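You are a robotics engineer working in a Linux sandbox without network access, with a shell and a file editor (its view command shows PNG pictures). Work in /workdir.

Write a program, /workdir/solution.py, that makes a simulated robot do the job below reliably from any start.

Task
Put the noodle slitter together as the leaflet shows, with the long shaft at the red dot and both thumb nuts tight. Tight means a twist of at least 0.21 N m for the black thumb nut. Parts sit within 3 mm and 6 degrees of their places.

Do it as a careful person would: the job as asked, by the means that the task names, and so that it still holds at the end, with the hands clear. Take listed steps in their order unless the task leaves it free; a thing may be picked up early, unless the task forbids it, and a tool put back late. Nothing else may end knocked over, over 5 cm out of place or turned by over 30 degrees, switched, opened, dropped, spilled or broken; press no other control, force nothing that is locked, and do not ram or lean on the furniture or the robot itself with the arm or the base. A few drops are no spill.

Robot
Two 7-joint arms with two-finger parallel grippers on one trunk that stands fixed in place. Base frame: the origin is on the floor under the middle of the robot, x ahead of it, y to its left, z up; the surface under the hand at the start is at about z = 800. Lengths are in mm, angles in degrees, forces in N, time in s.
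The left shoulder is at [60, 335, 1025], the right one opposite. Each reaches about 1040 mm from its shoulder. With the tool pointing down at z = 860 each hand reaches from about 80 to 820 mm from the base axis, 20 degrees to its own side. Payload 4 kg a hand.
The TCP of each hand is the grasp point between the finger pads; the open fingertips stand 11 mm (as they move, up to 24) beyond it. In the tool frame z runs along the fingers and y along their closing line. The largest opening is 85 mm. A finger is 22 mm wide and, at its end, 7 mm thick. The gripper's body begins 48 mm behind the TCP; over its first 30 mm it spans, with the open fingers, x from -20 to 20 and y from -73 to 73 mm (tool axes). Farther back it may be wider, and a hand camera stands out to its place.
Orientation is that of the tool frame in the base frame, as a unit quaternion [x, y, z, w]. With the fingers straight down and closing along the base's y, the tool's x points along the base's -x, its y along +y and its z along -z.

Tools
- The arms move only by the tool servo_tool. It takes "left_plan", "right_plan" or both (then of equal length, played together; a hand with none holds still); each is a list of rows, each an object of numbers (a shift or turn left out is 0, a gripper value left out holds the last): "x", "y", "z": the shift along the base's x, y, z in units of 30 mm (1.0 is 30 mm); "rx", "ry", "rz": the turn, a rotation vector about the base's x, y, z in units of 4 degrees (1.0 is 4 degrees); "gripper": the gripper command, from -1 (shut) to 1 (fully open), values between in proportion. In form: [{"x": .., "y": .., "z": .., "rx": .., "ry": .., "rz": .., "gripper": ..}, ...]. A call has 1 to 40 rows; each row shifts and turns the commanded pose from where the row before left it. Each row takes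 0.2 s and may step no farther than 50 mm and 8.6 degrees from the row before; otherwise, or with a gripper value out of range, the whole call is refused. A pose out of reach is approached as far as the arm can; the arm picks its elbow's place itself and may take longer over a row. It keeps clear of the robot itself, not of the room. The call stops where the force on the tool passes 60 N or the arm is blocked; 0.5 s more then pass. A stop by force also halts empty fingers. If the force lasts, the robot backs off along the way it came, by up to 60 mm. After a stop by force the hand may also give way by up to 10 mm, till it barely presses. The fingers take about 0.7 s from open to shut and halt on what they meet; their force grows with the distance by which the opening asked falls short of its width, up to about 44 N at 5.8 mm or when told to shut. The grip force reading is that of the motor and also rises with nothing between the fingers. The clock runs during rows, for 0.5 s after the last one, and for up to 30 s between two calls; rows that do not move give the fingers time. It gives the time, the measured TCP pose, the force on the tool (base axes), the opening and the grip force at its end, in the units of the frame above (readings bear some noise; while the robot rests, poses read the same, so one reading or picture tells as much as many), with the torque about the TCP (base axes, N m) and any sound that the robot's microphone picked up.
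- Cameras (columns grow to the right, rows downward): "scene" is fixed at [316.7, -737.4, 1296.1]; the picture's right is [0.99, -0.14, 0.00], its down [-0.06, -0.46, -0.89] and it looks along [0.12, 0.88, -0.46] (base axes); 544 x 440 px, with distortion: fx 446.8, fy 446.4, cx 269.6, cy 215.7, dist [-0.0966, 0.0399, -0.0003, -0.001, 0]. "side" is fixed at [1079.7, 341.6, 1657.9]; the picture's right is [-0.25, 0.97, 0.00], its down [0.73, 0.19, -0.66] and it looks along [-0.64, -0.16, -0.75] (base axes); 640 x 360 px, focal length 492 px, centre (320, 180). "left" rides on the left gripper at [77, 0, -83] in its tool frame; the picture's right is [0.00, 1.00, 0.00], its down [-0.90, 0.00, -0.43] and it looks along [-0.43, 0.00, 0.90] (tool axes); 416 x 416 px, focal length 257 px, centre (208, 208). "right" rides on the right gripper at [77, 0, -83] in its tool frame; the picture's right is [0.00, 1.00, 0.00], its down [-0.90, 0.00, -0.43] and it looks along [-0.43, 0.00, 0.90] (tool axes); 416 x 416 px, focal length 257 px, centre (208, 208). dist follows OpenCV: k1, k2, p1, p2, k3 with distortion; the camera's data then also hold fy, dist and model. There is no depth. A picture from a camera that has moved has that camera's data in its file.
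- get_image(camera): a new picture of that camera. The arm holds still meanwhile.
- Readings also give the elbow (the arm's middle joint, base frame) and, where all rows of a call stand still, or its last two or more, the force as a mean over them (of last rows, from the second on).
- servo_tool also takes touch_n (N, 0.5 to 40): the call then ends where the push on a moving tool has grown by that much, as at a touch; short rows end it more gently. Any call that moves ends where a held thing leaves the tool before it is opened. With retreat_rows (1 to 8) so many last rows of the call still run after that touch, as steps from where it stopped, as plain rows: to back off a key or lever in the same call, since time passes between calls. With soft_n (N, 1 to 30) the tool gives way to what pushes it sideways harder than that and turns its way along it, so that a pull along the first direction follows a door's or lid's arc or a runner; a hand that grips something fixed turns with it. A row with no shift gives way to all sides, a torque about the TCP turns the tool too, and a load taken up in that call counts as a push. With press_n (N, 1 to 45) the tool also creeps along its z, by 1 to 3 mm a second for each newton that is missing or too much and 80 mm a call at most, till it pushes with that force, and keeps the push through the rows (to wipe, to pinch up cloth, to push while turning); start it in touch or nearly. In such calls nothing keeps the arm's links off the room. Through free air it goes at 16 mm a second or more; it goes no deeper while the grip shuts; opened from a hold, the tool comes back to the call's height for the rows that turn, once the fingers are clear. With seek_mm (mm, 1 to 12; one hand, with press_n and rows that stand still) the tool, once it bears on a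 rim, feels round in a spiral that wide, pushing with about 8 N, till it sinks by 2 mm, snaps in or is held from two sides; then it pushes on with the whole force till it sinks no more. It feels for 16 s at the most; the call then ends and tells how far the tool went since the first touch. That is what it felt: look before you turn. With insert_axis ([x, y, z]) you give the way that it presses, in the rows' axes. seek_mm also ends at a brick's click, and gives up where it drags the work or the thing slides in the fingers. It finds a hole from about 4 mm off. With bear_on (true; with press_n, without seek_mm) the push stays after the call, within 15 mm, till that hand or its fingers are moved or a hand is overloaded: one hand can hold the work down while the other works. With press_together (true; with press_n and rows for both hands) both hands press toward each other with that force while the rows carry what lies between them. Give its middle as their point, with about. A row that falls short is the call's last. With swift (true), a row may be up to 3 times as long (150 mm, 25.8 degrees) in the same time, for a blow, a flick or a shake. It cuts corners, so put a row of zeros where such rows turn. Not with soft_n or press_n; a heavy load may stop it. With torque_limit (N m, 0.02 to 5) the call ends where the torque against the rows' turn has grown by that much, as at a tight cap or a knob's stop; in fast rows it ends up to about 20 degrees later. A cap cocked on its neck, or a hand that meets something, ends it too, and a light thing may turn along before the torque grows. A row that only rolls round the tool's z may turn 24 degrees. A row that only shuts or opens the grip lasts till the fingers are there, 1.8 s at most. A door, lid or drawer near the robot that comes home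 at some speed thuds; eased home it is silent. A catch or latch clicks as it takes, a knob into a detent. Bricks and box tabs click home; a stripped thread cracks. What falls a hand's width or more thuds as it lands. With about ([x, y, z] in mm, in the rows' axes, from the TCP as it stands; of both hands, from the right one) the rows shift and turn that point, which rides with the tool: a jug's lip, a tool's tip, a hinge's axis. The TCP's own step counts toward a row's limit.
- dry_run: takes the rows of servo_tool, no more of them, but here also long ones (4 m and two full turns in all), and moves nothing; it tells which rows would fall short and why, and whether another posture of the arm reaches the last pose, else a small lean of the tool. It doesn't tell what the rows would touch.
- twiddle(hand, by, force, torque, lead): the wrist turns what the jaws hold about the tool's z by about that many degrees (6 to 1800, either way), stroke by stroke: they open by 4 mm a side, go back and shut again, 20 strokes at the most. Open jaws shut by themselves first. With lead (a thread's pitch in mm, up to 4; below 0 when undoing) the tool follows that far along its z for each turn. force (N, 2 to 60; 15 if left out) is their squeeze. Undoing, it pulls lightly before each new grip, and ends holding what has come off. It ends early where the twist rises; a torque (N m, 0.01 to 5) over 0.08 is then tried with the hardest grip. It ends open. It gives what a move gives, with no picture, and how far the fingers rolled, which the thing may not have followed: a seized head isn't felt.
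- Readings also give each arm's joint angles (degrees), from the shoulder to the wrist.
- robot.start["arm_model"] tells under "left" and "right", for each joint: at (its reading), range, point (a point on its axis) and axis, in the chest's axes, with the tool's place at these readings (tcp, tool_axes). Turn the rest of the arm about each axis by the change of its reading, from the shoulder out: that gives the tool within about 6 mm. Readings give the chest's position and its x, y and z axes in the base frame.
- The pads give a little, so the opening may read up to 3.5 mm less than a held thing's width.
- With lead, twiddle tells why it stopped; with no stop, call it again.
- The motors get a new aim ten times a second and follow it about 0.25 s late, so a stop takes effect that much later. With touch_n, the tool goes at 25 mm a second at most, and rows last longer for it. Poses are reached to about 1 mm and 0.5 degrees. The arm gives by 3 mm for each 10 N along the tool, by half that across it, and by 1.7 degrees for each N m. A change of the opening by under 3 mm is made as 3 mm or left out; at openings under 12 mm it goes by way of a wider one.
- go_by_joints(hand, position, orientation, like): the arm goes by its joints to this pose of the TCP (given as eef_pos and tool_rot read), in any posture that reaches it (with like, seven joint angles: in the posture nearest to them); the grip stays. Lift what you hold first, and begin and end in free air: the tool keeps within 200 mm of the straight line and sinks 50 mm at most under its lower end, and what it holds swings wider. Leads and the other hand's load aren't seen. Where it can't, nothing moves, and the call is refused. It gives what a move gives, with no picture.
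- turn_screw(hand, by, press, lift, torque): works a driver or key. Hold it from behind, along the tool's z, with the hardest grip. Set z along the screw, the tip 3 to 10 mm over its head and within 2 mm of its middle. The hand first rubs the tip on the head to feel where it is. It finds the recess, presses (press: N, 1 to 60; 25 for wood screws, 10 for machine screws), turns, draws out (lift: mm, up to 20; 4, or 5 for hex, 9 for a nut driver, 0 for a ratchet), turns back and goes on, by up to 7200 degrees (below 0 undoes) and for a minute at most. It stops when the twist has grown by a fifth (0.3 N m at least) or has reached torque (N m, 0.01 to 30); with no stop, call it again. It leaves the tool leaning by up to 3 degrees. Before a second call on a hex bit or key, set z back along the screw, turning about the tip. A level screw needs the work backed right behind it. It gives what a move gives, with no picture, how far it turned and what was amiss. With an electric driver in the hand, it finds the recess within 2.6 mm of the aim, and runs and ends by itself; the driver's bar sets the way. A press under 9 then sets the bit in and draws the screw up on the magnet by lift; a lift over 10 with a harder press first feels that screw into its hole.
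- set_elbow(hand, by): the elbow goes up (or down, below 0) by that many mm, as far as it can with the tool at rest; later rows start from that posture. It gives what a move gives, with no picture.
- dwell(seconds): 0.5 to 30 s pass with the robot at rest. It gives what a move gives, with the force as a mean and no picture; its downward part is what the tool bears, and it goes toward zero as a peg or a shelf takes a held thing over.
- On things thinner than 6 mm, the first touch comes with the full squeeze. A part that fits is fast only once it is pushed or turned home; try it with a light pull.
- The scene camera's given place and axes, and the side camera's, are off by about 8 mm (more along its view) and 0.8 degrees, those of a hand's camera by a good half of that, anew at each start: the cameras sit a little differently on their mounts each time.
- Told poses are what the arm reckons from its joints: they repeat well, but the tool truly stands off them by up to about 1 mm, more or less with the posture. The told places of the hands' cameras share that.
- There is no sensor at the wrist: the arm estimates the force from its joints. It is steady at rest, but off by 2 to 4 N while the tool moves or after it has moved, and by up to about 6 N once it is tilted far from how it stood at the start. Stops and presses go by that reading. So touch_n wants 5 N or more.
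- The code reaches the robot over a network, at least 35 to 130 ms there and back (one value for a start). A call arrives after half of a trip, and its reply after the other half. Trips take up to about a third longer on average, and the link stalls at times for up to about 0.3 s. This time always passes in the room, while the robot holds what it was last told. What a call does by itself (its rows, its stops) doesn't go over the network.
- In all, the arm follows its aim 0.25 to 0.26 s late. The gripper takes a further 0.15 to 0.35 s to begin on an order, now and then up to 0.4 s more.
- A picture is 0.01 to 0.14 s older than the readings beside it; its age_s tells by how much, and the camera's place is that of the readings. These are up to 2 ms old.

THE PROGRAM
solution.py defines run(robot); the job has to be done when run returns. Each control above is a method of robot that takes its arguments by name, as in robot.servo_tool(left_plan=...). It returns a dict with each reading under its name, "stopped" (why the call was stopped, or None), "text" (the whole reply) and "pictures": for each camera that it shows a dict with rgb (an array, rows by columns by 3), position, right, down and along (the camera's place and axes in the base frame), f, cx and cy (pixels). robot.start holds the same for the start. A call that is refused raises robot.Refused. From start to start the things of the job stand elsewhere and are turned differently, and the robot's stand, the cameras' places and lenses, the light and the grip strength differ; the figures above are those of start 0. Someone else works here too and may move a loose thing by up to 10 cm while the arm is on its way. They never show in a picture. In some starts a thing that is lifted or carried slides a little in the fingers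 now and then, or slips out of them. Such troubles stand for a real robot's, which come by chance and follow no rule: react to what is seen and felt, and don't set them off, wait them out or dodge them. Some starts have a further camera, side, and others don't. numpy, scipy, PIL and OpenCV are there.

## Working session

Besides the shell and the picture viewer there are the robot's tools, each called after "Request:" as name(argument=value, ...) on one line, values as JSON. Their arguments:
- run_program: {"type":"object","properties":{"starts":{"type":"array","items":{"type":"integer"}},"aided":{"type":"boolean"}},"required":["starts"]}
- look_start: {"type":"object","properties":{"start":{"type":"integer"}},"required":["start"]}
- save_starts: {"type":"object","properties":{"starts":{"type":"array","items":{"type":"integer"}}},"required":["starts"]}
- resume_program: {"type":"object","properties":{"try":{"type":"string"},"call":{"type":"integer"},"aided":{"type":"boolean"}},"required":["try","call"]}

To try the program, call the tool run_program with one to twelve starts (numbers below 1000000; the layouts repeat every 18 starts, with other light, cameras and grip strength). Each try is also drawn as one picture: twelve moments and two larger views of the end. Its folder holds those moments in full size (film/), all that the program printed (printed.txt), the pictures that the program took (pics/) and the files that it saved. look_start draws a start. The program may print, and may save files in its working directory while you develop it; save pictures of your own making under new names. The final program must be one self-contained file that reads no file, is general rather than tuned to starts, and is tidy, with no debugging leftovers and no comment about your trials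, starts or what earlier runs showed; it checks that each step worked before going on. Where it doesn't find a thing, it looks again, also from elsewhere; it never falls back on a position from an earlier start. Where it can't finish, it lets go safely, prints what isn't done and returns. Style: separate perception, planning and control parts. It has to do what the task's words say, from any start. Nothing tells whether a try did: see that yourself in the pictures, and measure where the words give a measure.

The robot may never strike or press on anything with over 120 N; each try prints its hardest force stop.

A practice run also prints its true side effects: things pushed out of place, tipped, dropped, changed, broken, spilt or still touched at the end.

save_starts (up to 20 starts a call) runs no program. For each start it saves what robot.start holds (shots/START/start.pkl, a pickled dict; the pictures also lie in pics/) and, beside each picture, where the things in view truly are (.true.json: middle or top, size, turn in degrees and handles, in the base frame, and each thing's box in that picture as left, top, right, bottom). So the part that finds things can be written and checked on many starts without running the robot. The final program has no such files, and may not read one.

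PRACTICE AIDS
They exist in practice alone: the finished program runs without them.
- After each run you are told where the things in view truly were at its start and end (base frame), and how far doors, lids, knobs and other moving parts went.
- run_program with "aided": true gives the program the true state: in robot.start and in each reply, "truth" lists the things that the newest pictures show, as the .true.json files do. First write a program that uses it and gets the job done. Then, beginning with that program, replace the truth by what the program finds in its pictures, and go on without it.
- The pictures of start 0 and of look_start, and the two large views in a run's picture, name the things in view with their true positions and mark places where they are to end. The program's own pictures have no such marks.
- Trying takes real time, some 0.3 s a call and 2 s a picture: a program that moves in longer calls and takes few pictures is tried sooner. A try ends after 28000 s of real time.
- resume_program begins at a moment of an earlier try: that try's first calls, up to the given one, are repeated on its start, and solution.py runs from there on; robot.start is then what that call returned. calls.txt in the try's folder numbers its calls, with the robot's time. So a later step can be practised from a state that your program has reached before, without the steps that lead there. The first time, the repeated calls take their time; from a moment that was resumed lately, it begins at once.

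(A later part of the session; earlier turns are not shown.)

Request:
run_program(starts=[26,27,28,29,30,31,32,33], aided=true)

```text
start 26: the program ran to its end; ended at 569 s after 234 calls; force stops 0; side effects: none; picture: runs/015_start26/film.png
truly, at the start (base frame, mm): slitter frame middle [524.0, 104.0, 865.0], turned -145.0 degrees; short shaft middle [543.0, 532.0, 861.0], turned -101.0 degrees; long shaft middle [534.0, 483.0, 871.0], turned -101.0 degrees; steel slitting ring middle [329.0, 593.0, 806.0], turned -115.0 degrees; blue spacer middle [459.0, -25.0, 806.0], turned 88.0 degrees; steel slitting ring middle [316.0, 277.0, 806.0], turned 113.0 degrees; blue spacer middle [535.0, -296.0, 806.0], turned 90.0 degrees; steel slitting ring middle [272.0, 438.0, 806.0], turned 71.0 degrees; blue spacer middle [353.0, 140.0, 806.0], turned 72.0 degrees; steel slitting ring middle [355.0, 404.0, 806.0], turned 12.0 degrees; blue spacer middle [324.0, -133.0, 806.0], turned 166.0 degrees; steel slitting ring middle [461.0, 269.0, 806.0], turned 77.0 degrees; blue spacer middle [277.0, 152.0, 806.0], turned 26.0 degrees; red gear middle [401.0, -197.0, 806.0], turned 112.0 degrees; red gear middle [285.0, 23.0, 806.0], turned -33.0 degrees; bearing plate middle [563.0, -184.0, 805.0], turned 12.0 degrees
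truly, at the end (base frame, mm): slitter frame middle [524.0, 104.0, 865.0], turned -145.0 degrees; short shaft middle [541.0, 115.0, 869.0], turned -126.0 degrees; long shaft middle [526.0, -88.0, 865.0], turned -34.0 degrees; steel slitting ring middle [329.0, 593.0, 806.0], turned -115.0 degrees; blue spacer middle [459.0, -25.0, 806.0], turned 88.0 degrees; steel slitting ring middle [316.0, 277.0, 806.0], turned 113.0 degrees; blue spacer middle [535.0, -296.0, 806.0], turned 90.0 degrees; steel slitting ring middle [272.0, 438.0, 806.0], turned 71.0 degrees; blue spacer middle [353.0, 140.0, 806.0], turned 72.0 degrees; steel slitting ring middle [355.0, 404.0, 806.0], turned 12.0 degrees; blue spacer middle [324.0, -133.0, 806.0], turned 166.0 degrees; steel slitting ring middle [461.0, 269.0, 806.0], turned 77.0 degrees; blue spacer middle [277.0, 152.0, 806.0], turned 26.0 degrees; red gear middle [401.0, -197.0, 806.0], turned 112.0 degrees; red gear middle [285.0, 23.0, 806.0], turned -33.0 degrees; bearing plate middle [563.0, -184.0, 805.0], turned 12.0 degrees
#71 Trouble with the long shaft: the long shaft slipped out of the fingers
#99 Trouble with the long shaft: no long shaft is in sight
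#143 Trouble with the long shaft: no long shaft is in sight
#187 Trouble with the long shaft: no long shaft is in sight
#231 Trouble with the long shaft: no long shaft is in sight
#231 Stopped: the long shaft could not be fitted
#234 Not fitted: long shaft, ring, spacer, ring, spacer, ring, spacer, ring, spacer, ring, spacer, gear, gear, plat
END calls 234 t 568.9 pecks [] untwists 8

start 27: the program ran to its end; ended at 1312 s after 486 calls; force stops 0; side effects: none; picture: runs/015_start27/film.png
truly, at the start (base frame, mm): slitter frame middle [427.0, 204.0, 865.0], turned 89.0 degrees; short shaft middle [475.0, 518.0, 861.0], turned -81.0 degrees; long shaft middle [484.0, 468.0, 871.0], turned -81.0 degrees; steel slitting ring middle [503.0, 592.0, 806.0], turned 166.0 degrees; blue spacer middle [328.0, 110.0, 806.0], turned 171.0 degrees; steel slitting ring middle [347.0, 507.0, 806.0], turned -103.0 degrees; blue spacer middle [308.0, -107.0, 806.0], turned -6.0 degrees; steel slitting ring middle [293.0, 404.0, 806.0], turned 6.0 degrees; blue spacer middle [274.0, -178.0, 806.0], turned 139.0 degrees; steel slitting ring middle [378.0, 371.0, 806.0], turned -110.0 degrees; blue spacer middle [575.0, 217.0, 806.0], turned -22.0 degrees; steel slitting ring middle [356.0, 591.0, 806.0], turned -39.0 degrees; blue spacer middle [269.0, 120.0, 806.0], turned 94.0 degrees; red gear middle [434.0, -287.0, 806.0], turned 32.0 degrees; red gear middle [391.0, -152.0, 806.0], turned -60.0 degrees; bearing plate middle [492.0, 12.0, 805.0], turned 155.0 degrees
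truly, at the end (base frame, mm): slitter frame middle [427.0, 204.0, 865.0], turned 89.0 degrees; short shaft middle [427.0, 184.0, 869.0], turned 110.0 degrees; long shaft middle [428.0, 224.0, 879.0], turned 178.0 degrees; steel slitting ring middle [427.0, 184.0, 881.0], turned 29.0 degrees; blue spacer middle [428.0, 224.0, 832.0], turned 128.0 degrees; steel slitting ring middle [427.0, 184.0, 856.0], turned 132.0 degrees; blue spacer middle [427.0, 184.0, 869.0], turned -34.0 degrees; steel slitting ring middle [428.0, 224.0, 844.0], turned -106.0 degrees; blue spacer middle [428.0, 224.0, 881.0], turned 107.0 degrees; steel slitting ring middle [427.0, 184.0, 832.0], turned 169.0 degrees; blue spacer middle [427.0, 184.0, 844.0], turned -49.0 degrees; steel slitting ring middle [428.0, 224.0, 869.0], turned -173.0 degrees; blue spacer middle [428.0, 224.0, 857.0], turned 44.0 degrees; red gear middle [428.0, 224.0, 893.0], turned -23.0 degrees; red gear middle [427.0, 184.0, 893.0], turned -103.0 degrees; bearing plate middle [427.0, 204.0, 907.0], turned 89.0 degrees
#327 Trouble with the plate: the plate is not where it was
#486 The slitter is assembled.
END calls 486 t 1312.0 pecks [17] untwists 4

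start 28: the program ran to its end; ended at 1339 s after 520 calls; force stops 0; side effects: none; picture: runs/015_start28/film.png
truly, at the start (base frame, mm): slitter frame middle [488.0, 200.0, 865.0], turned -92.0 degrees; short shaft middle [585.0, 535.0, 861.0], turned -101.0 degrees; long shaft middle [576.0, 485.0, 871.0], turned -101.0 degrees; steel slitting ring middle [607.0, 269.0, 806.0], turned -124.0 degrees; blue spacer middle [346.0, 101.0, 806.0], turned -131.0 degrees; steel slitting ring middle [428.0, 655.0, 806.0], turned 51.0 degrees; blue spacer middle [327.0, -186.0, 806.0], turned -94.0 degrees; steel slitting ring middle [465.0, 479.0, 806.0], turned 31.0 degrees; blue spacer middle [355.0, -48.0, 806.0], turned 33.0 degrees; steel slitting ring middle [620.0, 177.0, 806.0], turned 147.0 degrees; blue spacer middle [285.0, -100.0, 806.0], turned 55.0 degrees; steel slitting ring middle [388.0, 524.0, 806.0], turned 113.0 degrees; blue spacer middle [625.0, -166.0, 806.0], turned 178.0 degrees; red gear middle [356.0, 170.0, 806.0], turned -100.0 degrees; red gear middle [440.0, 6.0, 806.0], turned -94.0 degrees; bearing plate middle [458.0, -189.0, 805.0], turned -63.0 degrees
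truly, at the end (base frame, mm): slitter frame middle [488.0, 200.0, 865.0], turned -92.0 degrees; short shaft middle [489.0, 220.0, 869.0], turned 102.0 degrees; long shaft middle [487.0, 180.0, 879.0], turned 178.0 degrees; steel slitting ring middle [488.0, 180.0, 844.0], turned 136.0 degrees; blue spacer middle [487.0, 180.0, 832.0], turned -175.0 degrees; steel slitting ring middle [489.0, 219.0, 881.0], turned -86.0 degrees; blue spacer middle [488.0, 219.0, 869.0], turned -126.0 degrees; steel slitting ring middle [488.0, 219.0, 856.0], turned -78.0 degrees; blue spacer middle [488.0, 219.0, 844.0], turned -18.0 degrees; steel slitting ring middle [488.0, 220.0, 832.0], turned 78.0 degrees; blue spacer middle [488.0, 180.0, 857.0], turned 16.0 degrees; steel slitting ring middle [487.0, 180.0, 869.0], turned -13.0 degrees; blue spacer middle [487.0, 180.0, 881.0], turned 145.0 degrees; red gear middle [488.0, 219.0, 893.0], turned -147.0 degrees; red gear middle [487.0, 180.0, 893.0], turned -137.0 degrees; bearing plate middle [488.0, 200.0, 907.0], turned -92.0 degrees
#126 Trouble with the ring: the ring slipped out of the fingers
#449 Trouble with the nut: the nut is not where it was
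#520 The slitter is assembled.
END calls 520 t 1338.8 pecks [14] untwists 4

start 29: the program ran to its end; ended at 1380 s after 544 calls; force stops 0; side effects: none; picture: runs/015_start29/film.png
truly, at the start (base frame, mm): slitter frame middle [550.0, 98.0, 865.0], turned -86.0 degrees; short shaft middle [599.0, 425.0, 861.0], turned -106.0 degrees; long shaft middle [585.0, 377.0, 871.0], turned -106.0 degrees; steel slitting ring middle [365.0, 455.0, 806.0], turned -107.0 degrees; blue spacer middle [437.0, 247.0, 806.0], turned 88.0 degrees; steel slitting ring middle [339.0, 228.0, 806.0], turned -83.0 degrees; blue spacer middle [312.0, -100.0, 806.0], turned 120.0 degrees; steel slitting ring middle [449.0, 335.0, 806.0], turned -167.0 degrees; blue spacer middle [550.0, -246.0, 806.0], turned -73.0 degrees; steel slitting ring middle [333.0, 533.0, 806.0], turned -167.0 degrees; blue spacer middle [378.0, -122.0, 806.0], turned 29.0 degrees; steel slitting ring middle [325.0, 367.0, 806.0], turned -79.0 degrees; blue spacer middle [371.0, 45.0, 806.0], turned -116.0 degrees; red gear middle [452.0, -8.0, 806.0], turned -168.0 degrees; red gear middle [614.0, -48.0, 806.0], turned -5.0 degrees; bearing plate middle [537.0, -149.0, 805.0], turned -9.0 degrees
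truly, at the end (base frame, mm): slitter frame middle [550.0, 98.0, 865.0], turned -86.0 degrees; short shaft middle [549.0, 118.0, 869.0], turned 105.0 degrees; long shaft middle [551.0, 78.0, 879.0], turned -177.0 degrees; steel slitting ring middle [552.0, 78.0, 869.0], turned -138.0 degrees; blue spacer middle [552.0, 78.0, 832.0], turned 47.0 degrees; steel slitting ring middle [549.0, 118.0, 832.0], turned -161.0 degrees; blue spacer middle [549.0, 118.0, 869.0], turned -120.0 degrees; steel slitting ring middle [552.0, 78.0, 844.0], turned 165.0 degrees; blue spacer middle [551.0, 78.0, 881.0], turned -99.0 degrees; steel slitting ring middle [549.0, 118.0, 881.0], turned -71.0 degrees; blue spacer middle [552.0, 78.0, 857.0], turned 51.0 degrees; steel slitting ring middle [549.0, 118.0, 856.0], turned 178.0 degrees; blue spacer middle [549.0, 118.0, 844.0], turned -168.0 degrees; red gear middle [549.0, 118.0, 893.0], turned 151.0 degrees; red gear middle [551.0, 78.0, 893.0], turned -41.0 degrees; bearing plate middle [550.0, 98.0, 907.0], turned -86.0 degrees
#210 Trouble with the spacer: the spacer slipped out of the fingers
#263 Trouble with the ring: the ring slipped out of the fingers
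#544 The slitter is assembled.
END calls 544 t 1380.3 pecks ['s10', 's14', 18, 19] untwists 4

start 30: the program ran to its end; ended at 1111 s after 538 calls; force stops 0; side effects: none; picture: runs/015_start30/film.png
truly, at the start (base frame, mm): slitter frame middle [661.0, 181.0, 865.0], turned -110.0 degrees; short shaft middle [651.0, 510.0, 861.0], turned -74.0 degrees; long shaft middle [664.0, 462.0, 871.0], turned -74.0 degrees; steel slitting ring middle [469.0, 401.0, 806.0], turned -117.0 degrees; blue spacer middle [644.0, 31.0, 806.0], turned 33.0 degrees; steel slitting ring middle [559.0, 475.0, 806.0], turned 109.0 degrees; blue spacer middle [495.0, -339.0, 806.0], turned -160.0 degrees; steel slitting ring middle [435.0, 237.0, 806.0], turned -24.0 degrees; blue spacer middle [539.0, 178.0, 806.0], turned -160.0 degrees; steel slitting ring middle [568.0, 399.0, 806.0], turned 164.0 degrees; blue spacer middle [418.0, 329.0, 806.0], turned 51.0 degrees; steel slitting ring middle [470.0, 570.0, 806.0], turned -79.0 degrees; blue spacer middle [570.0, -228.0, 806.0], turned 15.0 degrees; red gear middle [454.0, -150.0, 806.0], turned 52.0 degrees; red gear middle [419.0, -59.0, 806.0], turned 32.0 degrees; bearing plate middle [637.0, -93.0, 805.0], turned -20.0 degrees
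truly, at the end (base frame, mm): slitter frame middle [661.0, 181.0, 865.0], turned -110.0 degrees; short shaft middle [666.0, 199.0, 869.0], turned -78.0 degrees; long shaft middle [653.0, 162.0, 879.0], turned -18.0 degrees; steel slitting ring middle [667.0, 200.0, 856.0], turned -66.0 degrees; blue spacer middle [667.0, 200.0, 844.0], turned -168.0 degrees; steel slitting ring middle [653.0, 161.0, 869.0], turned 166.0 degrees; blue spacer middle [653.0, 162.0, 881.0], turned -9.0 degrees; steel slitting ring middle [654.0, 162.0, 844.0], turned 52.0 degrees; blue spacer middle [654.0, 162.0, 832.0], turned -15.0 degrees; steel slitting ring middle [667.0, 200.0, 832.0], turned -81.0 degrees; blue spacer middle [654.0, 162.0, 857.0], turned 118.0 degrees; steel slitting ring middle [666.0, 199.0, 881.0], turned -37.0 degrees; blue spacer middle [666.0, 199.0, 869.0], turned 152.0 degrees; red gear middle [435.0, 199.0, 806.0], turned 82.0 degrees; red gear middle [666.0, 199.0, 893.0], turned 156.0 degrees; bearing plate middle [637.0, -93.0, 805.0], turned -20.0 degrees
#86 Trouble with the ring: the ring slipped out of the fingers
#339 Trouble with the gear: the gear is not at its place
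#369 Trouble with the gear: the gear is not at its place
#431 Trouble with the gear: the gear stands 11 mm too high
#497 Trouble with the gear: the gear stands 11 mm too high
#527 Trouble with the gear: the robot refused: it found no way there; nothing moved
#527 Stopped: the gear could not be fitted
#537 Not fitted: gear, gear, plate, bush, bush, nut, nut, crank
END calls 537 t 1110.5 pecks [12, 12, 's12', 's12'] untwists 6

start 31: the program ran to its end; ended at 1575 s after 615 calls; force stops 0; side effects: none; picture: runs/015_start31/film.png
truly, at the start (base frame, mm): slitter frame middle [441.0, 219.0, 865.0], turned -98.0 degrees; short shaft middle [644.0, 524.0, 861.0], turned -88.0 degrees; long shaft middle [646.0, 474.0, 871.0], turned -88.0 degrees; steel slitting ring middle [389.0, 564.0, 806.0], turned -146.0 degrees; blue spacer middle [553.0, -198.0, 806.0], turned -109.0 degrees; steel slitting ring middle [551.0, 336.0, 806.0], turned -162.0 degrees; blue spacer middle [335.0, -214.0, 806.0], turned 83.0 degrees; steel slitting ring middle [590.0, 630.0, 806.0], turned 169.0 degrees; blue spacer middle [536.0, -273.0, 806.0], turned -24.0 degrees; steel slitting ring middle [485.0, 610.0, 806.0], turned 127.0 degrees; blue spacer middle [300.0, 12.0, 806.0], turned 126.0 degrees; steel slitting ring middle [302.0, 543.0, 806.0], turned -61.0 degrees; blue spacer middle [310.0, 95.0, 806.0], turned -179.0 degrees; red gear middle [375.0, -86.0, 806.0], turned -25.0 degrees; red gear middle [406.0, 45.0, 806.0], turned 107.0 degrees; bearing plate middle [630.0, -77.0, 805.0], turned 82.0 degrees
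truly, at the end (base frame, mm): slitter frame middle [441.0, 219.0, 865.0], turned -98.0 degrees; short shaft middle [444.0, 239.0, 869.0], turned 99.0 degrees; long shaft middle [438.0, 199.0, 879.0], turned 171.0 degrees; steel slitting ring middle [438.0, 199.0, 869.0], turned 68.0 degrees; blue spacer middle [443.0, 239.0, 869.0], turned -152.0 degrees; steel slitting ring middle [444.0, 239.0, 832.0], turned 36.0 degrees; blue spacer middle [438.0, 199.0, 857.0], turned 41.0 degrees; steel slitting ring middle [443.0, 239.0, 881.0], turned 40.0 degrees; blue spacer middle [438.0, 199.0, 881.0], turned -53.0 degrees; steel slitting ring middle [443.0, 239.0, 856.0], turned 1.0 degrees; blue spacer middle [443.0, 239.0, 844.0], turned 90.0 degrees; steel slitting ring middle [438.0, 199.0, 844.0], turned 161.0 degrees; blue spacer middle [438.0, 199.0, 832.0], turned 124.0 degrees; red gear middle [438.0, 199.0, 893.0], turned -97.0 degrees; red gear middle [443.0, 239.0, 893.0], turned 47.0 degrees; bearing plate middle [441.0, 219.0, 907.0], turned -98.0 degrees
#122 Trouble with the ring: the fingers met something beside the ring
#182 Trouble with the spacer: the spacer is not at its place
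#210 Trouble with the spacer: the spacer is not at its place
#250 Trouble with the spacer: there is no room to take hold of the spacer
#615 The slitter is assembled.
END calls 615 t 1574.8 pecks [14] untwists 6

start 32: the program ran to its end; ended at 1168 s after 453 calls; force stops 0; side effects: none; picture: runs/015_start32/film.png
truly, at the start (base frame, mm): slitter frame middle [462.0, 216.0, 865.0], turned -10.0 degrees; short shaft middle [600.0, 500.0, 861.0], turned -111.0 degrees; long shaft middle [581.0, 454.0, 871.0], turned -111.0 degrees; steel slitting ring middle [430.0, 544.0, 806.0], turned -165.0 degrees; blue spacer middle [292.0, -13.0, 806.0], turned -119.0 degrees; steel slitting ring middle [318.0, 375.0, 806.0], turned 90.0 degrees; blue spacer middle [485.0, 28.0, 806.0], turned 48.0 degrees; steel slitting ring middle [455.0, 368.0, 806.0], turned 170.0 degrees; blue spacer middle [358.0, -232.0, 806.0], turned 156.0 degrees; steel slitting ring middle [584.0, 85.0, 806.0], turned -62.0 degrees; blue spacer middle [612.0, 152.0, 806.0], turned 69.0 degrees; steel slitting ring middle [319.0, 638.0, 806.0], turned 157.0 degrees; blue spacer middle [644.0, -144.0, 806.0], turned -34.0 degrees; red gear middle [372.0, 63.0, 806.0], turned -111.0 degrees; red gear middle [253.0, -93.0, 806.0], turned 118.0 degrees; bearing plate middle [535.0, -173.0, 805.0], turned 85.0 degrees
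truly, at the end (base frame, mm): slitter frame middle [462.0, 216.0, 865.0], turned -10.0 degrees; short shaft middle [443.0, 220.0, 869.0], turned -166.0 degrees; long shaft middle [482.0, 212.0, 879.0], turned -99.0 degrees; steel slitting ring middle [482.0, 213.0, 869.0], turned 155.0 degrees; blue spacer middle [482.0, 213.0, 857.0], turned -71.0 degrees; steel slitting ring middle [443.0, 219.0, 856.0], turned 80.0 degrees; blue spacer middle [443.0, 219.0, 844.0], turned 64.0 degrees; steel slitting ring middle [443.0, 219.0, 832.0], turned 27.0 degrees; blue spacer middle [443.0, 219.0, 869.0], turned -154.0 degrees; steel slitting ring middle [482.0, 213.0, 844.0], turned -41.0 degrees; blue spacer middle [482.0, 212.0, 832.0], turned 154.0 degrees; steel slitting ring middle [443.0, 219.0, 881.0], turned 103.0 degrees; blue spacer middle [482.0, 213.0, 881.0], turned 20.0 degrees; red gear middle [443.0, 219.0, 893.0], turned -88.0 degrees; red gear middle [482.0, 213.0, 893.0], turned -167.0 degrees; bearing plate middle [462.0, 216.0, 907.0], turned -10.0 degrees
#453 The slitter is assembled.
END calls 453 t 1167.6 pecks [0, 's14'] untwists None

start 33: the program ran to its end; ended at 973 s after 485 calls; force stops 0; side effects: none; picture: runs/015_start33/film.png
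truly, at the start (base frame, mm): slitter frame middle [616.0, 56.0, 865.0], turned -1.0 degrees; short shaft middle [636.0, 368.0, 861.0], turned -93.0 degrees; long shaft middle [633.0, 318.0, 871.0], turned -93.0 degrees; steel slitting ring middle [414.0, 165.0, 806.0], turned -77.0 degrees; blue spacer middle [665.0, -55.0, 806.0], turned -41.0 degrees; steel slitting ring middle [589.0, 496.0, 806.0], turned -22.0 degrees; blue spacer middle [361.0, 18.0, 806.0], turned 20.0 degrees; steel slitting ring middle [373.0, 418.0, 806.0], turned -167.0 degrees; blue spacer middle [559.0, -381.0, 806.0], turned -52.0 degrees; steel slitting ring middle [518.0, 178.0, 806.0], turned -81.0 degrees; blue spacer middle [476.0, 31.0, 806.0], turned 120.0 degrees; steel slitting ring middle [442.0, 305.0, 806.0], turned 89.0 degrees; blue spacer middle [472.0, -168.0, 806.0], turned -116.0 degrees; red gear middle [562.0, -280.0, 806.0], turned -145.0 degrees; red gear middle [492.0, -48.0, 806.0], turned 129.0 degrees; bearing plate middle [697.0, -206.0, 805.0], turned -108.0 degrees
truly, at the end (base frame, mm): slitter frame middle [616.0, 56.0, 865.0], turned -1.0 degrees; short shaft middle [596.0, 56.0, 869.0], turned -169.0 degrees; long shaft middle [636.0, 55.0, 879.0], turned -94.0 degrees; steel slitting ring middle [636.0, 55.0, 844.0], turned -43.0 degrees; blue spacer middle [636.0, 55.0, 857.0], turned -7.0 degrees; steel slitting ring middle [597.0, 56.0, 881.0], turned -38.0 degrees; blue spacer middle [636.0, 56.0, 832.0], turned 66.0 degrees; steel slitting ring middle [636.0, 55.0, 869.0], turned 176.0 degrees; blue spacer middle [596.0, 56.0, 869.0], turned 106.0 degrees; steel slitting ring middle [596.0, 56.0, 832.0], turned -48.0 degrees; blue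 spacer middle [159.0, -57.0, 52.0], turned -15.0 degrees; steel slitting ring middle [597.0, 56.0, 856.0], turned 134.0 degrees; blue spacer middle [596.0, 56.0, 844.0], turned -72.0 degrees; red gear middle [562.0, -280.0, 806.0], turned -145.0 degrees; red gear middle [492.0, -48.0, 806.0], turned 129.0 degrees; bearing plate middle [697.0, -206.0, 805.0], turned -108.0 degrees
#255 Trouble with the spacer: the fingers missed the spacer
#330 Trouble with the spacer: no spacer is in sight
#354 Trouble with the spacer: no spacer is in sight
#398 Trouble with the spacer: no spacer is in sight
#438 Trouble with the spacer: no spacer is in sight
#482 Trouble with the spacer: no spacer is in sight
#482 Stopped: the spacer could not be fitted
#485 Not fitted: spacer, gear, gear, plate, bush, bush, nut, nut, crank
END calls 485 t 973.1 pecks [] untwists 7
```

```bash
cd /workdir && for s in 26 28 29 30 33; do echo "--- $s"; grep -B5 -A2 "slipped\|missed" runs/015_start$s/log.txt | grep -v "fit#.*refit_frame" | cut -c1-210; done
```

```text
--- 26
  #65 servo_tool {'touch_n': 8.0} pos [534.8, 482.6, 897.8] F [-0.7, 2.0, 0.9] Tz 0.12 w 30.4 stop=  
  #66 grip 0 -> 11.9 pos [534.8 482.7 897.9]
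  fit#69 find_load long shaft m=0.49 pos [525.23 -86.32 859.16] d [-0.24 -0.    0.  ] yaw -25.5 (+0.0) tilt 0.5 TRUE [526.0, -87.0, 924.0] foot 859.0 yaw -26.0 tilt 1
  fit#69 find_load long shaft m=0.72 pos [525.18 -86.72 860.36] d [-0.3 -0.4  1.2] yaw -25.5 (+0.0) tilt 1.1 TRUE [526.0, -87.0, 924.0] foot 859.0 yaw -26.0 tilt 1
  #70 servo_tool {} pos [522.3, -57.1, 1053.1] F [0.8, 1.4, 2.0] Tz 0.14 w 0.0 stop=row 6 (left hand): the held thing left the tool  heard: thud
>> Trouble with the long shaft: the long shaft slipped out of the fingers
== call 71 t=182.0 step 1 recover 1
  #72 grip 85 -> 85.1 pos [ 329.1 -480.5 1119.5]
--- 28
== call 118 t=247.8 step 4 build ring
  fit#120 refit_loose ring m=0.85 pos [607.01 268.83 800.39] d [-0.4   0.21  0.  ] yaw 0.0 (-0.0) tilt 0.0 TRUE [607.0, 269.0, 806.0] foot 800.0 yaw -124.0 tilt 0
  #122 servo_tool {'touch_n': 8.0} pos [606.9, 268.4, 824.3] F [-0.2, 0.1, 0.4] Tz 0.21 w 64.5 stop=  
  #123 grip 0 -> 45.9 pos [607.1 268.7 825.5]
  #125 servo_tool {} pos [606.5, 268.1, 986.1] F [-0.6, 0.0, -0.3] Tz 0.1 w 32.5 stop=row 6 (left hand): the held thing left the tool  heard: thud
>> Trouble with the ring: the ring slipped out of the fingers
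== call 126 t=261.6 step 4 recover 1
  #127 grip 85 -> 85.2 pos [ 328.5 -480.4 1119.8]
--- 29
== call 202 t=382.9 step 9 build spacer
  fit#204 refit_loose spacer m=0.84 pos [ 310.99 -100.25  799.79] d [-0.76  1.1   0.  ] yaw -0.0 (+0.0) tilt 0.0 TRUE [312.0, -100.0, 806.0] foot 800.0 yaw 120.0 tilt 0
  #206 servo_tool {'touch_n': 8.0} pos [310.2, -100.0, 826.3] F [0.6, -3.1, -0.4] Tz -0.06 w 50.0 stop=  
  #207 grip 0 -> 32.0 pos [310.9 -99.9 826.7]
  #209 servo_tool {} pos [400.1, -6.4, 986.7] F [0.0, 0.4, 1.1] Tz -0.15 w 0.0 stop=row 9 (left hand): the held thing left the tool  heard: thud
>> Trouble with the spacer: the spacer slipped out of the fingers
== call 210 t=395.5 step 9 recover 1
  #211 grip 85 -> 85.3 pos [ 328.7 -479.5 1120.4]
--
== call 255 t=488.6 step 10 build ring
  fit#257 refit_loose ring m=0.72 pos [333.53 532.21 799.79] d [-1.34  0.25  0.  ] yaw -0.0 (-0.0) tilt 0.0 TRUE [333.0, 533.0, 806.0] foot 800.0 yaw -167.0 tilt 0
  #259 servo_tool {'touch_n': 8.0} pos [334.0, 532.2, 823.9] F [-0.9, -1.7, 3.6] Tz -0.04 w 63.9 stop=  
  #260 grip 0 -> 44.5 pos [334.1 532.3 824.1]
  #262 servo_tool {} pos [369.2, 467.9, 983.8] F [0.1, -0.9, 0.5] Tz -0.02 w 26.5 stop=row 8 (left hand): the held thing left the tool  heard: thud
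>> Trouble with the ring: the ring slipped out of the fingers
== call 263 t=503.9 step 10 recover 1
  #264 grip 85 -> 85.3 pos [ 329.8 -480.  1120.5]
--- 30
== call 78 t=192.1 step 2 build ring
  fit#80 refit_loose ring m=0.68 pos [433.42 236.88 798.99] d [ 0.56 -0.9   0.  ] yaw -0.0 (+0.0) tilt 0.0 TRUE [435.0, 237.0, 806.0] foot 800.0 yaw -24.0 tilt 0
  #82 servo_tool {'touch_n': 8.0} pos [433.8, 237.1, 823.2] F [0.3, 0.2, -0.3] Tz 0.13 w 64.3 stop=  
  #83 grip 0 -> 45.6 pos [433.7 237.2 823.1]
  #85 servo_tool {} pos [451.4, 231.5, 983.8] F [-0.4, -0.4, -1.0] Tz 0.04 w 25.2 stop=row 7 (left hand): the held thing left the tool  heard: thud
>> Trouble with the ring: the ring slipped out of the fingers
== call 86 t=206.7 step 2 recover 1
  #87 grip 85 -> 85.2 pos [ 330.2 -479.1 1119.6]
--- 33
  fit#102 refit_loose spacer m=0.87 pos [476.12  31.27 799.99] d [1.25 0.47 0.  ] yaw -0.0 (-0.0) tilt 0.0 TRUE [476.0, 31.0, 806.0] foot 800.0 yaw 120.0 tilt 0
  #104 servo_tool {'touch_n': 8.0} pos [475.3, 30.5, 825.2] F [3.5, 1.5, 0.3] Tz -0.01 w 50.3 stop=  
  #105 grip 0 -> 32.0 pos [475.6  30.7 826.1]
  #107 servo_tool {} pos [522.4, 39.3, 985.8] F [0.2, 1.2, 0.5] Tz -0.07 w 0.0 stop=row 13 (left hand): the held thing left the tool  heard: thud
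  #108 dwell heard: thud
>> Trouble with the spacer: the spacer slipped out of the fingers
== call 108 t=228.9 step 3 recover 1
  #109 grip 85 -> 85.2 pos [ 329.4 -480.7 1119.9]
--
  fit#249 find_built ring m=0.66 pos [636.05  55.29 868.43] d [ 0.75 -0.22 -6.17] yaw -1.0 (-0.1) tilt 0.4 TRUE [636.0, 55.0, 869.0] foot 863.0 yaw 176.0 tilt 0
== call 249 t=476.3 step 9 build spacer
  fit#252 refit_loose spacer m=0.77 pos [ 558.87 -381.01  799.99] d [-1.48 -0.07  0.  ] yaw 0.0 (+0.0) tilt 0.0 TRUE [559.0, -381.0, 806.0] foot 800.0 yaw -52.0 tilt 0
  #254 servo_tool {'touch_n': 8.0} pos [559.2, -381.4, 826.5] F [-0.6, 1.0, 1.1] Tz -0.01 w 50.0 stop=  
  #255 grip 0 -> 0.0 pos [ 559.1 -381.5  826.2]
>> Trouble with the spacer: the fingers missed the spacer
== call 255 t=489.6 step 9 recover 1
  #256 grip 16 -> 16.0 pos [ 559.1 -381.5  826.2]
```

View /workdir/runs/015_start26/film.png

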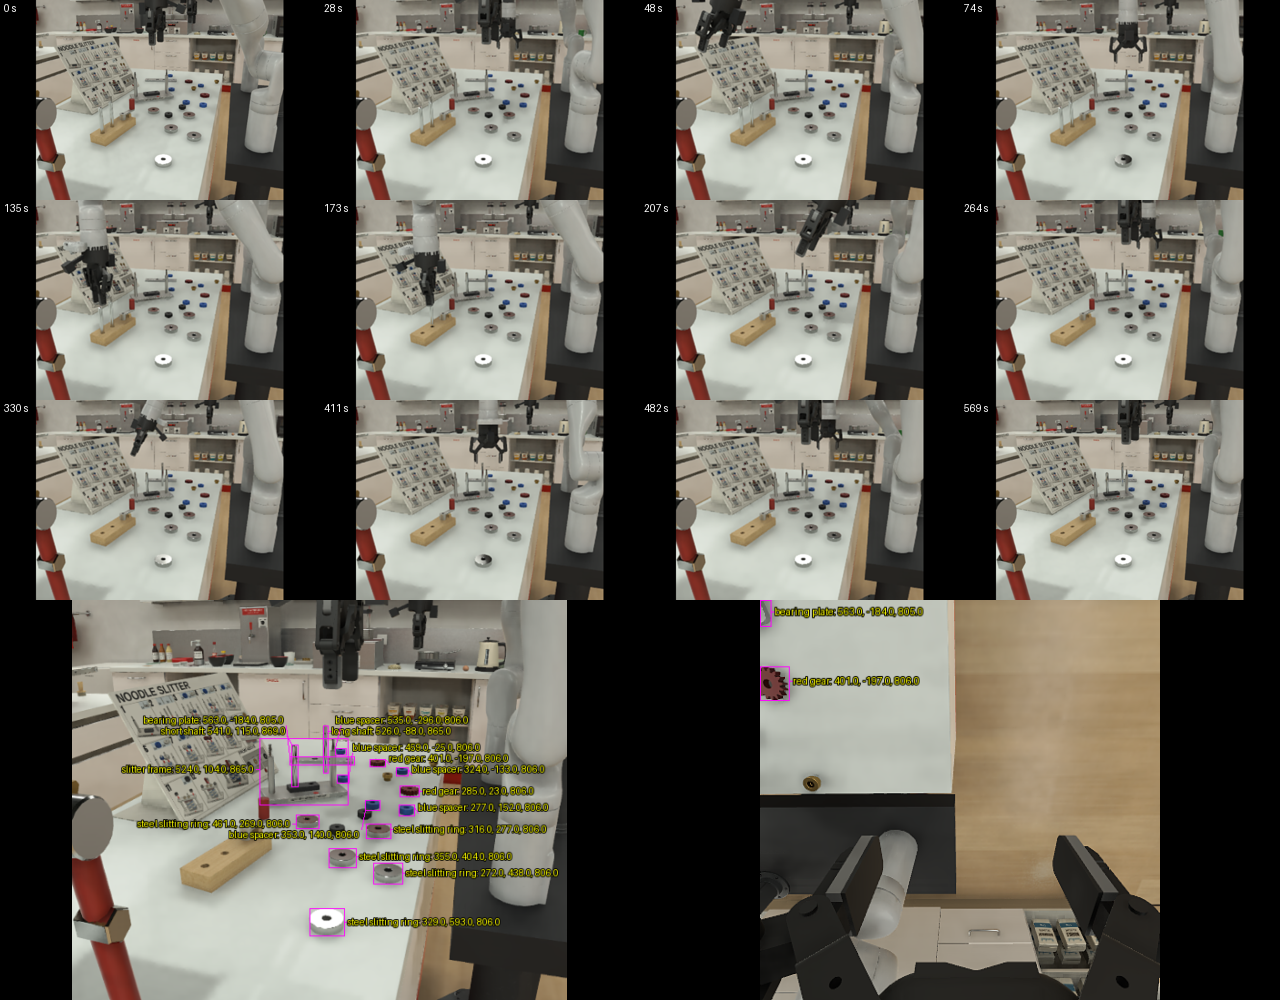

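```bash
cd /workdir && awk '/step 12 build/{f=1} f' runs/015_start30/log.txt | grep -v "refit_frame\|grip 85\|stock" | head -42 | cut -c1-200; echo; grep -B14 -m2 "spacer is not at its place" runs/015_start31/log.txt | grep -v "grip 85\|stock"| cut -c1-200
```

```text
== call 312 t=623.6 step 12 build gear
  fit#314 refit_loose gear m=0.64 pos [417.87 -57.79 798.99] d [-0.62  1.26  0.  ] yaw 9.5 (-0.5) tilt 0.0 TRUE [419.0, -59.0, 806.0] foot 800.0 yaw 32.0 tilt 0
  #316 servo_tool {'touch_n': 8.0} pos [418.1, -57.7, 823.8] F [0.0, 0.0, 1.0] Tz 0.22 w 62.4 stop=  
  #317 grip 0 -> 43.6 pos [418.2 -57.8 823.8]
  fit#320 find_load gear m=0.29 pos [656.48 171.69 959.59] d [ 0.16 -0.06  0.  ] yaw 126.1 (+1.1) tilt 0.4 TRUE [657.0, 171.0, 967.0] foot 960.0 yaw 149.0 tilt 1
  fit#320 find_load gear m=0.65 pos [656.41 171.63 960.51] d [ 0.09 -0.12  0.93] yaw 126.2 (+1.2) tilt 0.7 TRUE [657.0, 171.0, 967.0] foot 960.0 yaw 149.0 tilt 1
  tip#320 round tip m=0.53 off [1.66 2.33 0.  ] yaw -0.0
  #322 line_up in 1: err [-0.15  0.12  0.7 ] yaw -0.17 lean -0.2
  #323 servo_tool {'touch_n': 6} pos [668.0, 198.6, 946.6] F [-0.8, -0.4, -1.3] Tz -0.13 w 43.6 stop=row 6 (left hand): TOUCH  
  #326 line_up in 1: err [ 0.12 -0.36 -0.5 ] yaw -0.17 lean -0.2
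  #327 servo_tool {'touch_n': 6} pos [668.6, 197.3, 946.6] F [0.6, 1.1, -0.6] Tz 0.09 w 43.6 stop=row 6 (left hand): TOUCH  
  #330 line_up in 1: err [ 0.07 -0.4  -0.6 ] yaw -0.26 lean -0.2
  #331 servo_tool {'touch_n': 6} pos [667.7, 199.8, 939.7] F [0.8, 0.5, 0.2] Tz -0.09 w 43.6 stop=  
  #332 servo_tool {'touch_n': 8.0} pos [667.3, 200.3, 910.2] F [-0.2, 1.2, 2.8] Tz -0.18 w 43.6 stop=row 7 (left hand): TOUCH  
  release gear at [-20.33   1.1   86.4 ]
  #334 grip 60 -> 59.5 pos [667.4 200.4 910.2]
  fit#337 find_built gear m=0.49 pos [667.51 199.84 886.49] d [ 0.69 -0.13  0.51] yaw -121.3 (-0.0) tilt 0.2 TRUE [668.0, 200.0, 893.0] foot 887.0 yaw 149.0 tilt 0
  fit#339 find_built gear m=0.56 pos [666.58 200.76 886.9 ] d [0.25 0.22 0.91] yaw -121.3 (-0.0) tilt 0.7 TRUE [668.0, 200.0, 893.0] foot 887.0 yaw 149.0 tilt 0
>> Trouble with the gear: the gear is not at its place
== call 339 t=666.3 step 12 recover 1
  #340 grip 64 -> 63.6 pos [ 329.9 -479.3 1119.2]
  fit#361 find_built gear m=0.50 pos [667.53 200.18 886.82] d [ 0.7  -0.06  0.83] yaw -121.1 (+0.1) tilt 0.6 TRUE [668.0, 200.0, 893.0] foot 887.0 yaw 149.0 tilt 0
  fit#363 find_built gear m=0.57 pos [667.27 200.11 886.98] d [0.15 0.15 1.  ] yaw -121.3 (-0.0) tilt 0.8 TRUE [668.0, 200.0, 893.0] foot 887.0 yaw 149.0 tilt 0
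  fit#367 find_built gear m=0.53 pos [667.59 200.07 886.93] d [ 0.67 -0.1   0.94] yaw -98.9 (+0.4) tilt 0.6 TRUE [668.0, 200.0, 893.0] foot 887.0 yaw 149.0 tilt 0
  fit#369 find_built gear m=0.56 pos [667.   200.46 887.31] d [0.17 0.44 1.33] yaw -121.3 (-0.0) tilt 0.5 TRUE [668.0, 200.0, 893.0] foot 887.0 yaw 149.0 tilt 0
>> Trouble with the gear: the gear is not at its place
== call 369 t=719.8 step 12 recover 2
  #384 untwist right load=None [-16.  34. -77.  95.  34.  78.  44.] -> [-28.  12.   0.  76.   0.  92.   1.]
  #393 untwist left load=None [ 52.  19.  62.  89. -22.  58.  13.] -> [31. 12.  0. 76. -0. 92.  1.]
  fit#411 find_built gear m=0.50 pos [667.61 200.02 886.71] d [ 0.7  -0.19  0.72] yaw -99.0 (+0.3) tilt 0.5 TRUE [668.0, 200.0, 893.0] foot 887.0 yaw 149.0 tilt 0
  fit#413 find_built gear m=0.55 pos [667.22 200.18 887.43] d [0.1  0.25 1.44] yaw -121.4 (-0.1) tilt 0.7 TRUE [668.0, 200.0, 893.0] foot 887.0 yaw 149.0 tilt 0
  fit#415 refit_loose gear m=0.62 pos [ 453.5  -149.45  798.99] d [-1.34  0.77  0.  ] yaw 6.9 (+0.5) tilt 0.0 TRUE [454.0, -150.0, 806.0] foot 800.0 yaw 52.0 tilt 0
  #417 servo_tool {'touch_n': 8.0} pos [452.7, -148.8, 823.5] F [0.0, -0.6, -0.1] Tz 0.0 w 62.4 stop=  
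  #418 grip 0 -> 43.6 pos [ 452.4 -149.6  824.1]
  fit#421 find_load gear m=0.23 pos [656.53 171.85 959.19] d [-0.07  0.03  0.  ] yaw 127.2 (+0.5) tilt 0.3 TRUE [657.0, 171.0, 966.0] foot 960.0 yaw 171.0 tilt 0
  fit#421 find_load gear m=0.69 pos [656.6  171.4  960.28] d [-0.   -0.42  1.09] yaw 126.2 (-0.6) tilt 0.7 TRUE [657.0, 171.0, 966.0] foot 960.0 yaw 171.0 tilt 0
  tip#421 round tip m=0.60 off [0.34 1.05 0.  ] yaw 0.0
  #423 line_up in 1: err [-0.23  0.06  0.6 ] yaw 0.06 lean 0.2
  #424 servo_tool {'touch_n': 6} pos [667.1, 198.9, 939.3] F [0.2, -0.3, -0.3] Tz -0.12 w 43.6 stop=  
  #425 servo_tool {'touch_n': 8.0} pos [666.7, 199.2, 922.9] F [-0.8, 0.4, 0.1] Tz -0.06 w 43.6 stop=row 6 (left hand): TOUCH  
  #427 servo_tool {'touch_n': 8.0} pos [667.0, 199.3, 922.9] F [-0.4, -0.2, 1.9] Tz -0.18 w 43.6 stop=row 3 (left hand): TOUCH  
  #429 servo_tool {'press_n': 10, 'seek_mm': 2} pos [665.8, 199.4, 922.4] F [0.8, -2.4, 7.1] Tz -0.05 w 43.6 stop= ['uch: [-1.3, 0.0, -0.3]'] the left tool went since the first touch: [-1.3, 0.0, -0.3

  #171 grip 0 -> 31.6 pos [299.5  12.1 826.4]
  fit#174 find_load spacer m=0.71 pos [448.16 268.43 959.94] d [-0.38  0.06  0.  ] yaw -38.8 (+0.0) tilt 0.5 TRUE [448.0, 268.0, 966.0] foot 960.0 yaw 88.0 tilt 1
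  fit#174 find_load spacer m=0.74 pos [448.28 268.92 959.5 ] d [-0.26  0.54 -0.44] yaw -38.8 (+0.0) tilt 0.5 TRUE [448.0, 268.0, 966.0] foot 960.0 yaw 88.0 tilt 1
  fit#174 refit_frame frame m=0.64 pos [440.11 219.01 799.74] d [-0.47  0.21  0.  ] yaw -98.3 (+0.1) tilt 0.0 TRUE [441.0, 219.0, 865.0] foot 800.0 yaw -98.0 tilt 0
  tip#174 round tip m=0.65 off [-0.35  0.23  0.  ] yaw -0.0
  #176 line_up in 1: err [-0.3   0.12  0.6 ] yaw 0.12 lean 0.1
  #177 servo_tool {'touch_n': 6} pos [444.2, 238.9, 941.8] F [0.1, -0.6, -1.5] Tz 0.05 w 31.6 stop=  
  #178 servo_tool {'touch_n': 8.0} pos [442.7, 239.0, 879.0] F [1.0, 0.7, -1.0] Tz 0.19 w 31.6 stop=  
  release spacer at [-20.17  -0.79  52.6 ]
  #179 grip 48 -> 47.5 pos [442.7 239.  878.5]
  fit#182 refit_frame frame m=0.61 pos [440.46 219.   799.74] d [ 0.35 -0.01  0.  ] yaw -98.4 (-0.0) tilt 0.0 TRUE [441.0, 219.0, 865.0] foot 800.0 yaw -98.0 tilt 0
  fit#182 find_built spacer m=0.55 pos [443.57 238.75 839.1 ] d [ 0.19 -0.04  1.17] yaw -98.4 (+0.0) tilt 0.4 TRUE [444.0, 239.0, 844.0] foot 838.0 yaw 90.0 tilt 0
  fit#182 find_built spacer m=0.57 pos [443.21 237.79 843.46] d [-0.17 -1.   -0.48] yaw -98.4 (+0.0) tilt 0.5 TRUE [444.0, 239.0, 844.0] foot 838.0 yaw 90.0 tilt 0
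  fit#182 find_built spacer m=0.54 pos [442.78 236.97 846.92] d [-0.6  -1.82 -3.02] yaw -98.4 (-0.0) tilt 0.4 TRUE [444.0, 239.0, 844.0] foot 838.0 yaw 90.0 tilt 0
>> Trouble with the spacer: the spacer is not at its place
== call 182 t=395.5 step 5 recover 1
  fit#204 refit_frame frame m=0.62 pos [440.97 218.97 799.74] d [ 0.52 -0.03  0.  ] yaw -98.4 (+0.0) tilt 0.0 TRUE [441.0, 219.0, 865.0] foot 800.0 yaw -98.0 tilt 0
  fit#204 find_built spacer m=0.57 pos [444.05 238.78 839.24] d [0.16 0.02 1.3 ] yaw -98.4 (-0.0) tilt 0.4 TRUE [444.0, 239.0, 844.0] foot 838.0 yaw 90.0 tilt 0
  fit#204 find_built spacer m=0.57 pos [443.62 237.87 843.28] d [-0.27 -0.89 -0.66] yaw -98.4 (-0.0) tilt 0.5 TRUE [444.0, 239.0, 844.0] foot 838.0 yaw 90.0 tilt 0
  fit#204 find_built spacer m=0.54 pos [443.21 237.1  846.96] d [-0.68 -1.66 -2.97] yaw -98.4 (+0.0) tilt 0.5 TRUE [444.0, 239.0, 844.0] foot 838.0 yaw 90.0 tilt 0
  #208 untwist left load=None [134. -31.  92. 101.  31.  79.  51.] -> [16. 12.  3. 76. -0. 92.  1.]
  fit#210 refit_frame frame m=0.62 pos [440.46 218.82 799.74] d [-0.51 -0.16  0.  ] yaw -98.4 (-0.0) tilt 0.0 TRUE [441.0, 219.0, 865.0] foot 800.0 yaw -98.0 tilt 0
  fit#210 find_built spacer m=0.52 pos [443.47 238.71 839.37] d [0.09 0.11 1.43] yaw -98.4 (-0.0) tilt 0.3 TRUE [444.0, 239.0, 844.0] foot 838.0 yaw 90.0 tilt 0
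  fit#210 find_built spacer m=0.55 pos [443.13 237.57 843.89] d [-0.26 -1.03 -0.05] yaw -98.4 (+0.0) tilt 0.5 TRUE [444.0, 239.0, 844.0] foot 838.0 yaw 90.0 tilt 0
  fit#210 find_built spacer m=0.57 pos [442.77 236.75 847.4 ] d [-0.62 -1.86 -2.54] yaw -98.4 (+0.0) tilt 0.4 TRUE [444.0, 239.0, 844.0] foot 838.0 yaw 90.0 tilt 0
>> Trouble with the spacer: the spacer is not at its place
```

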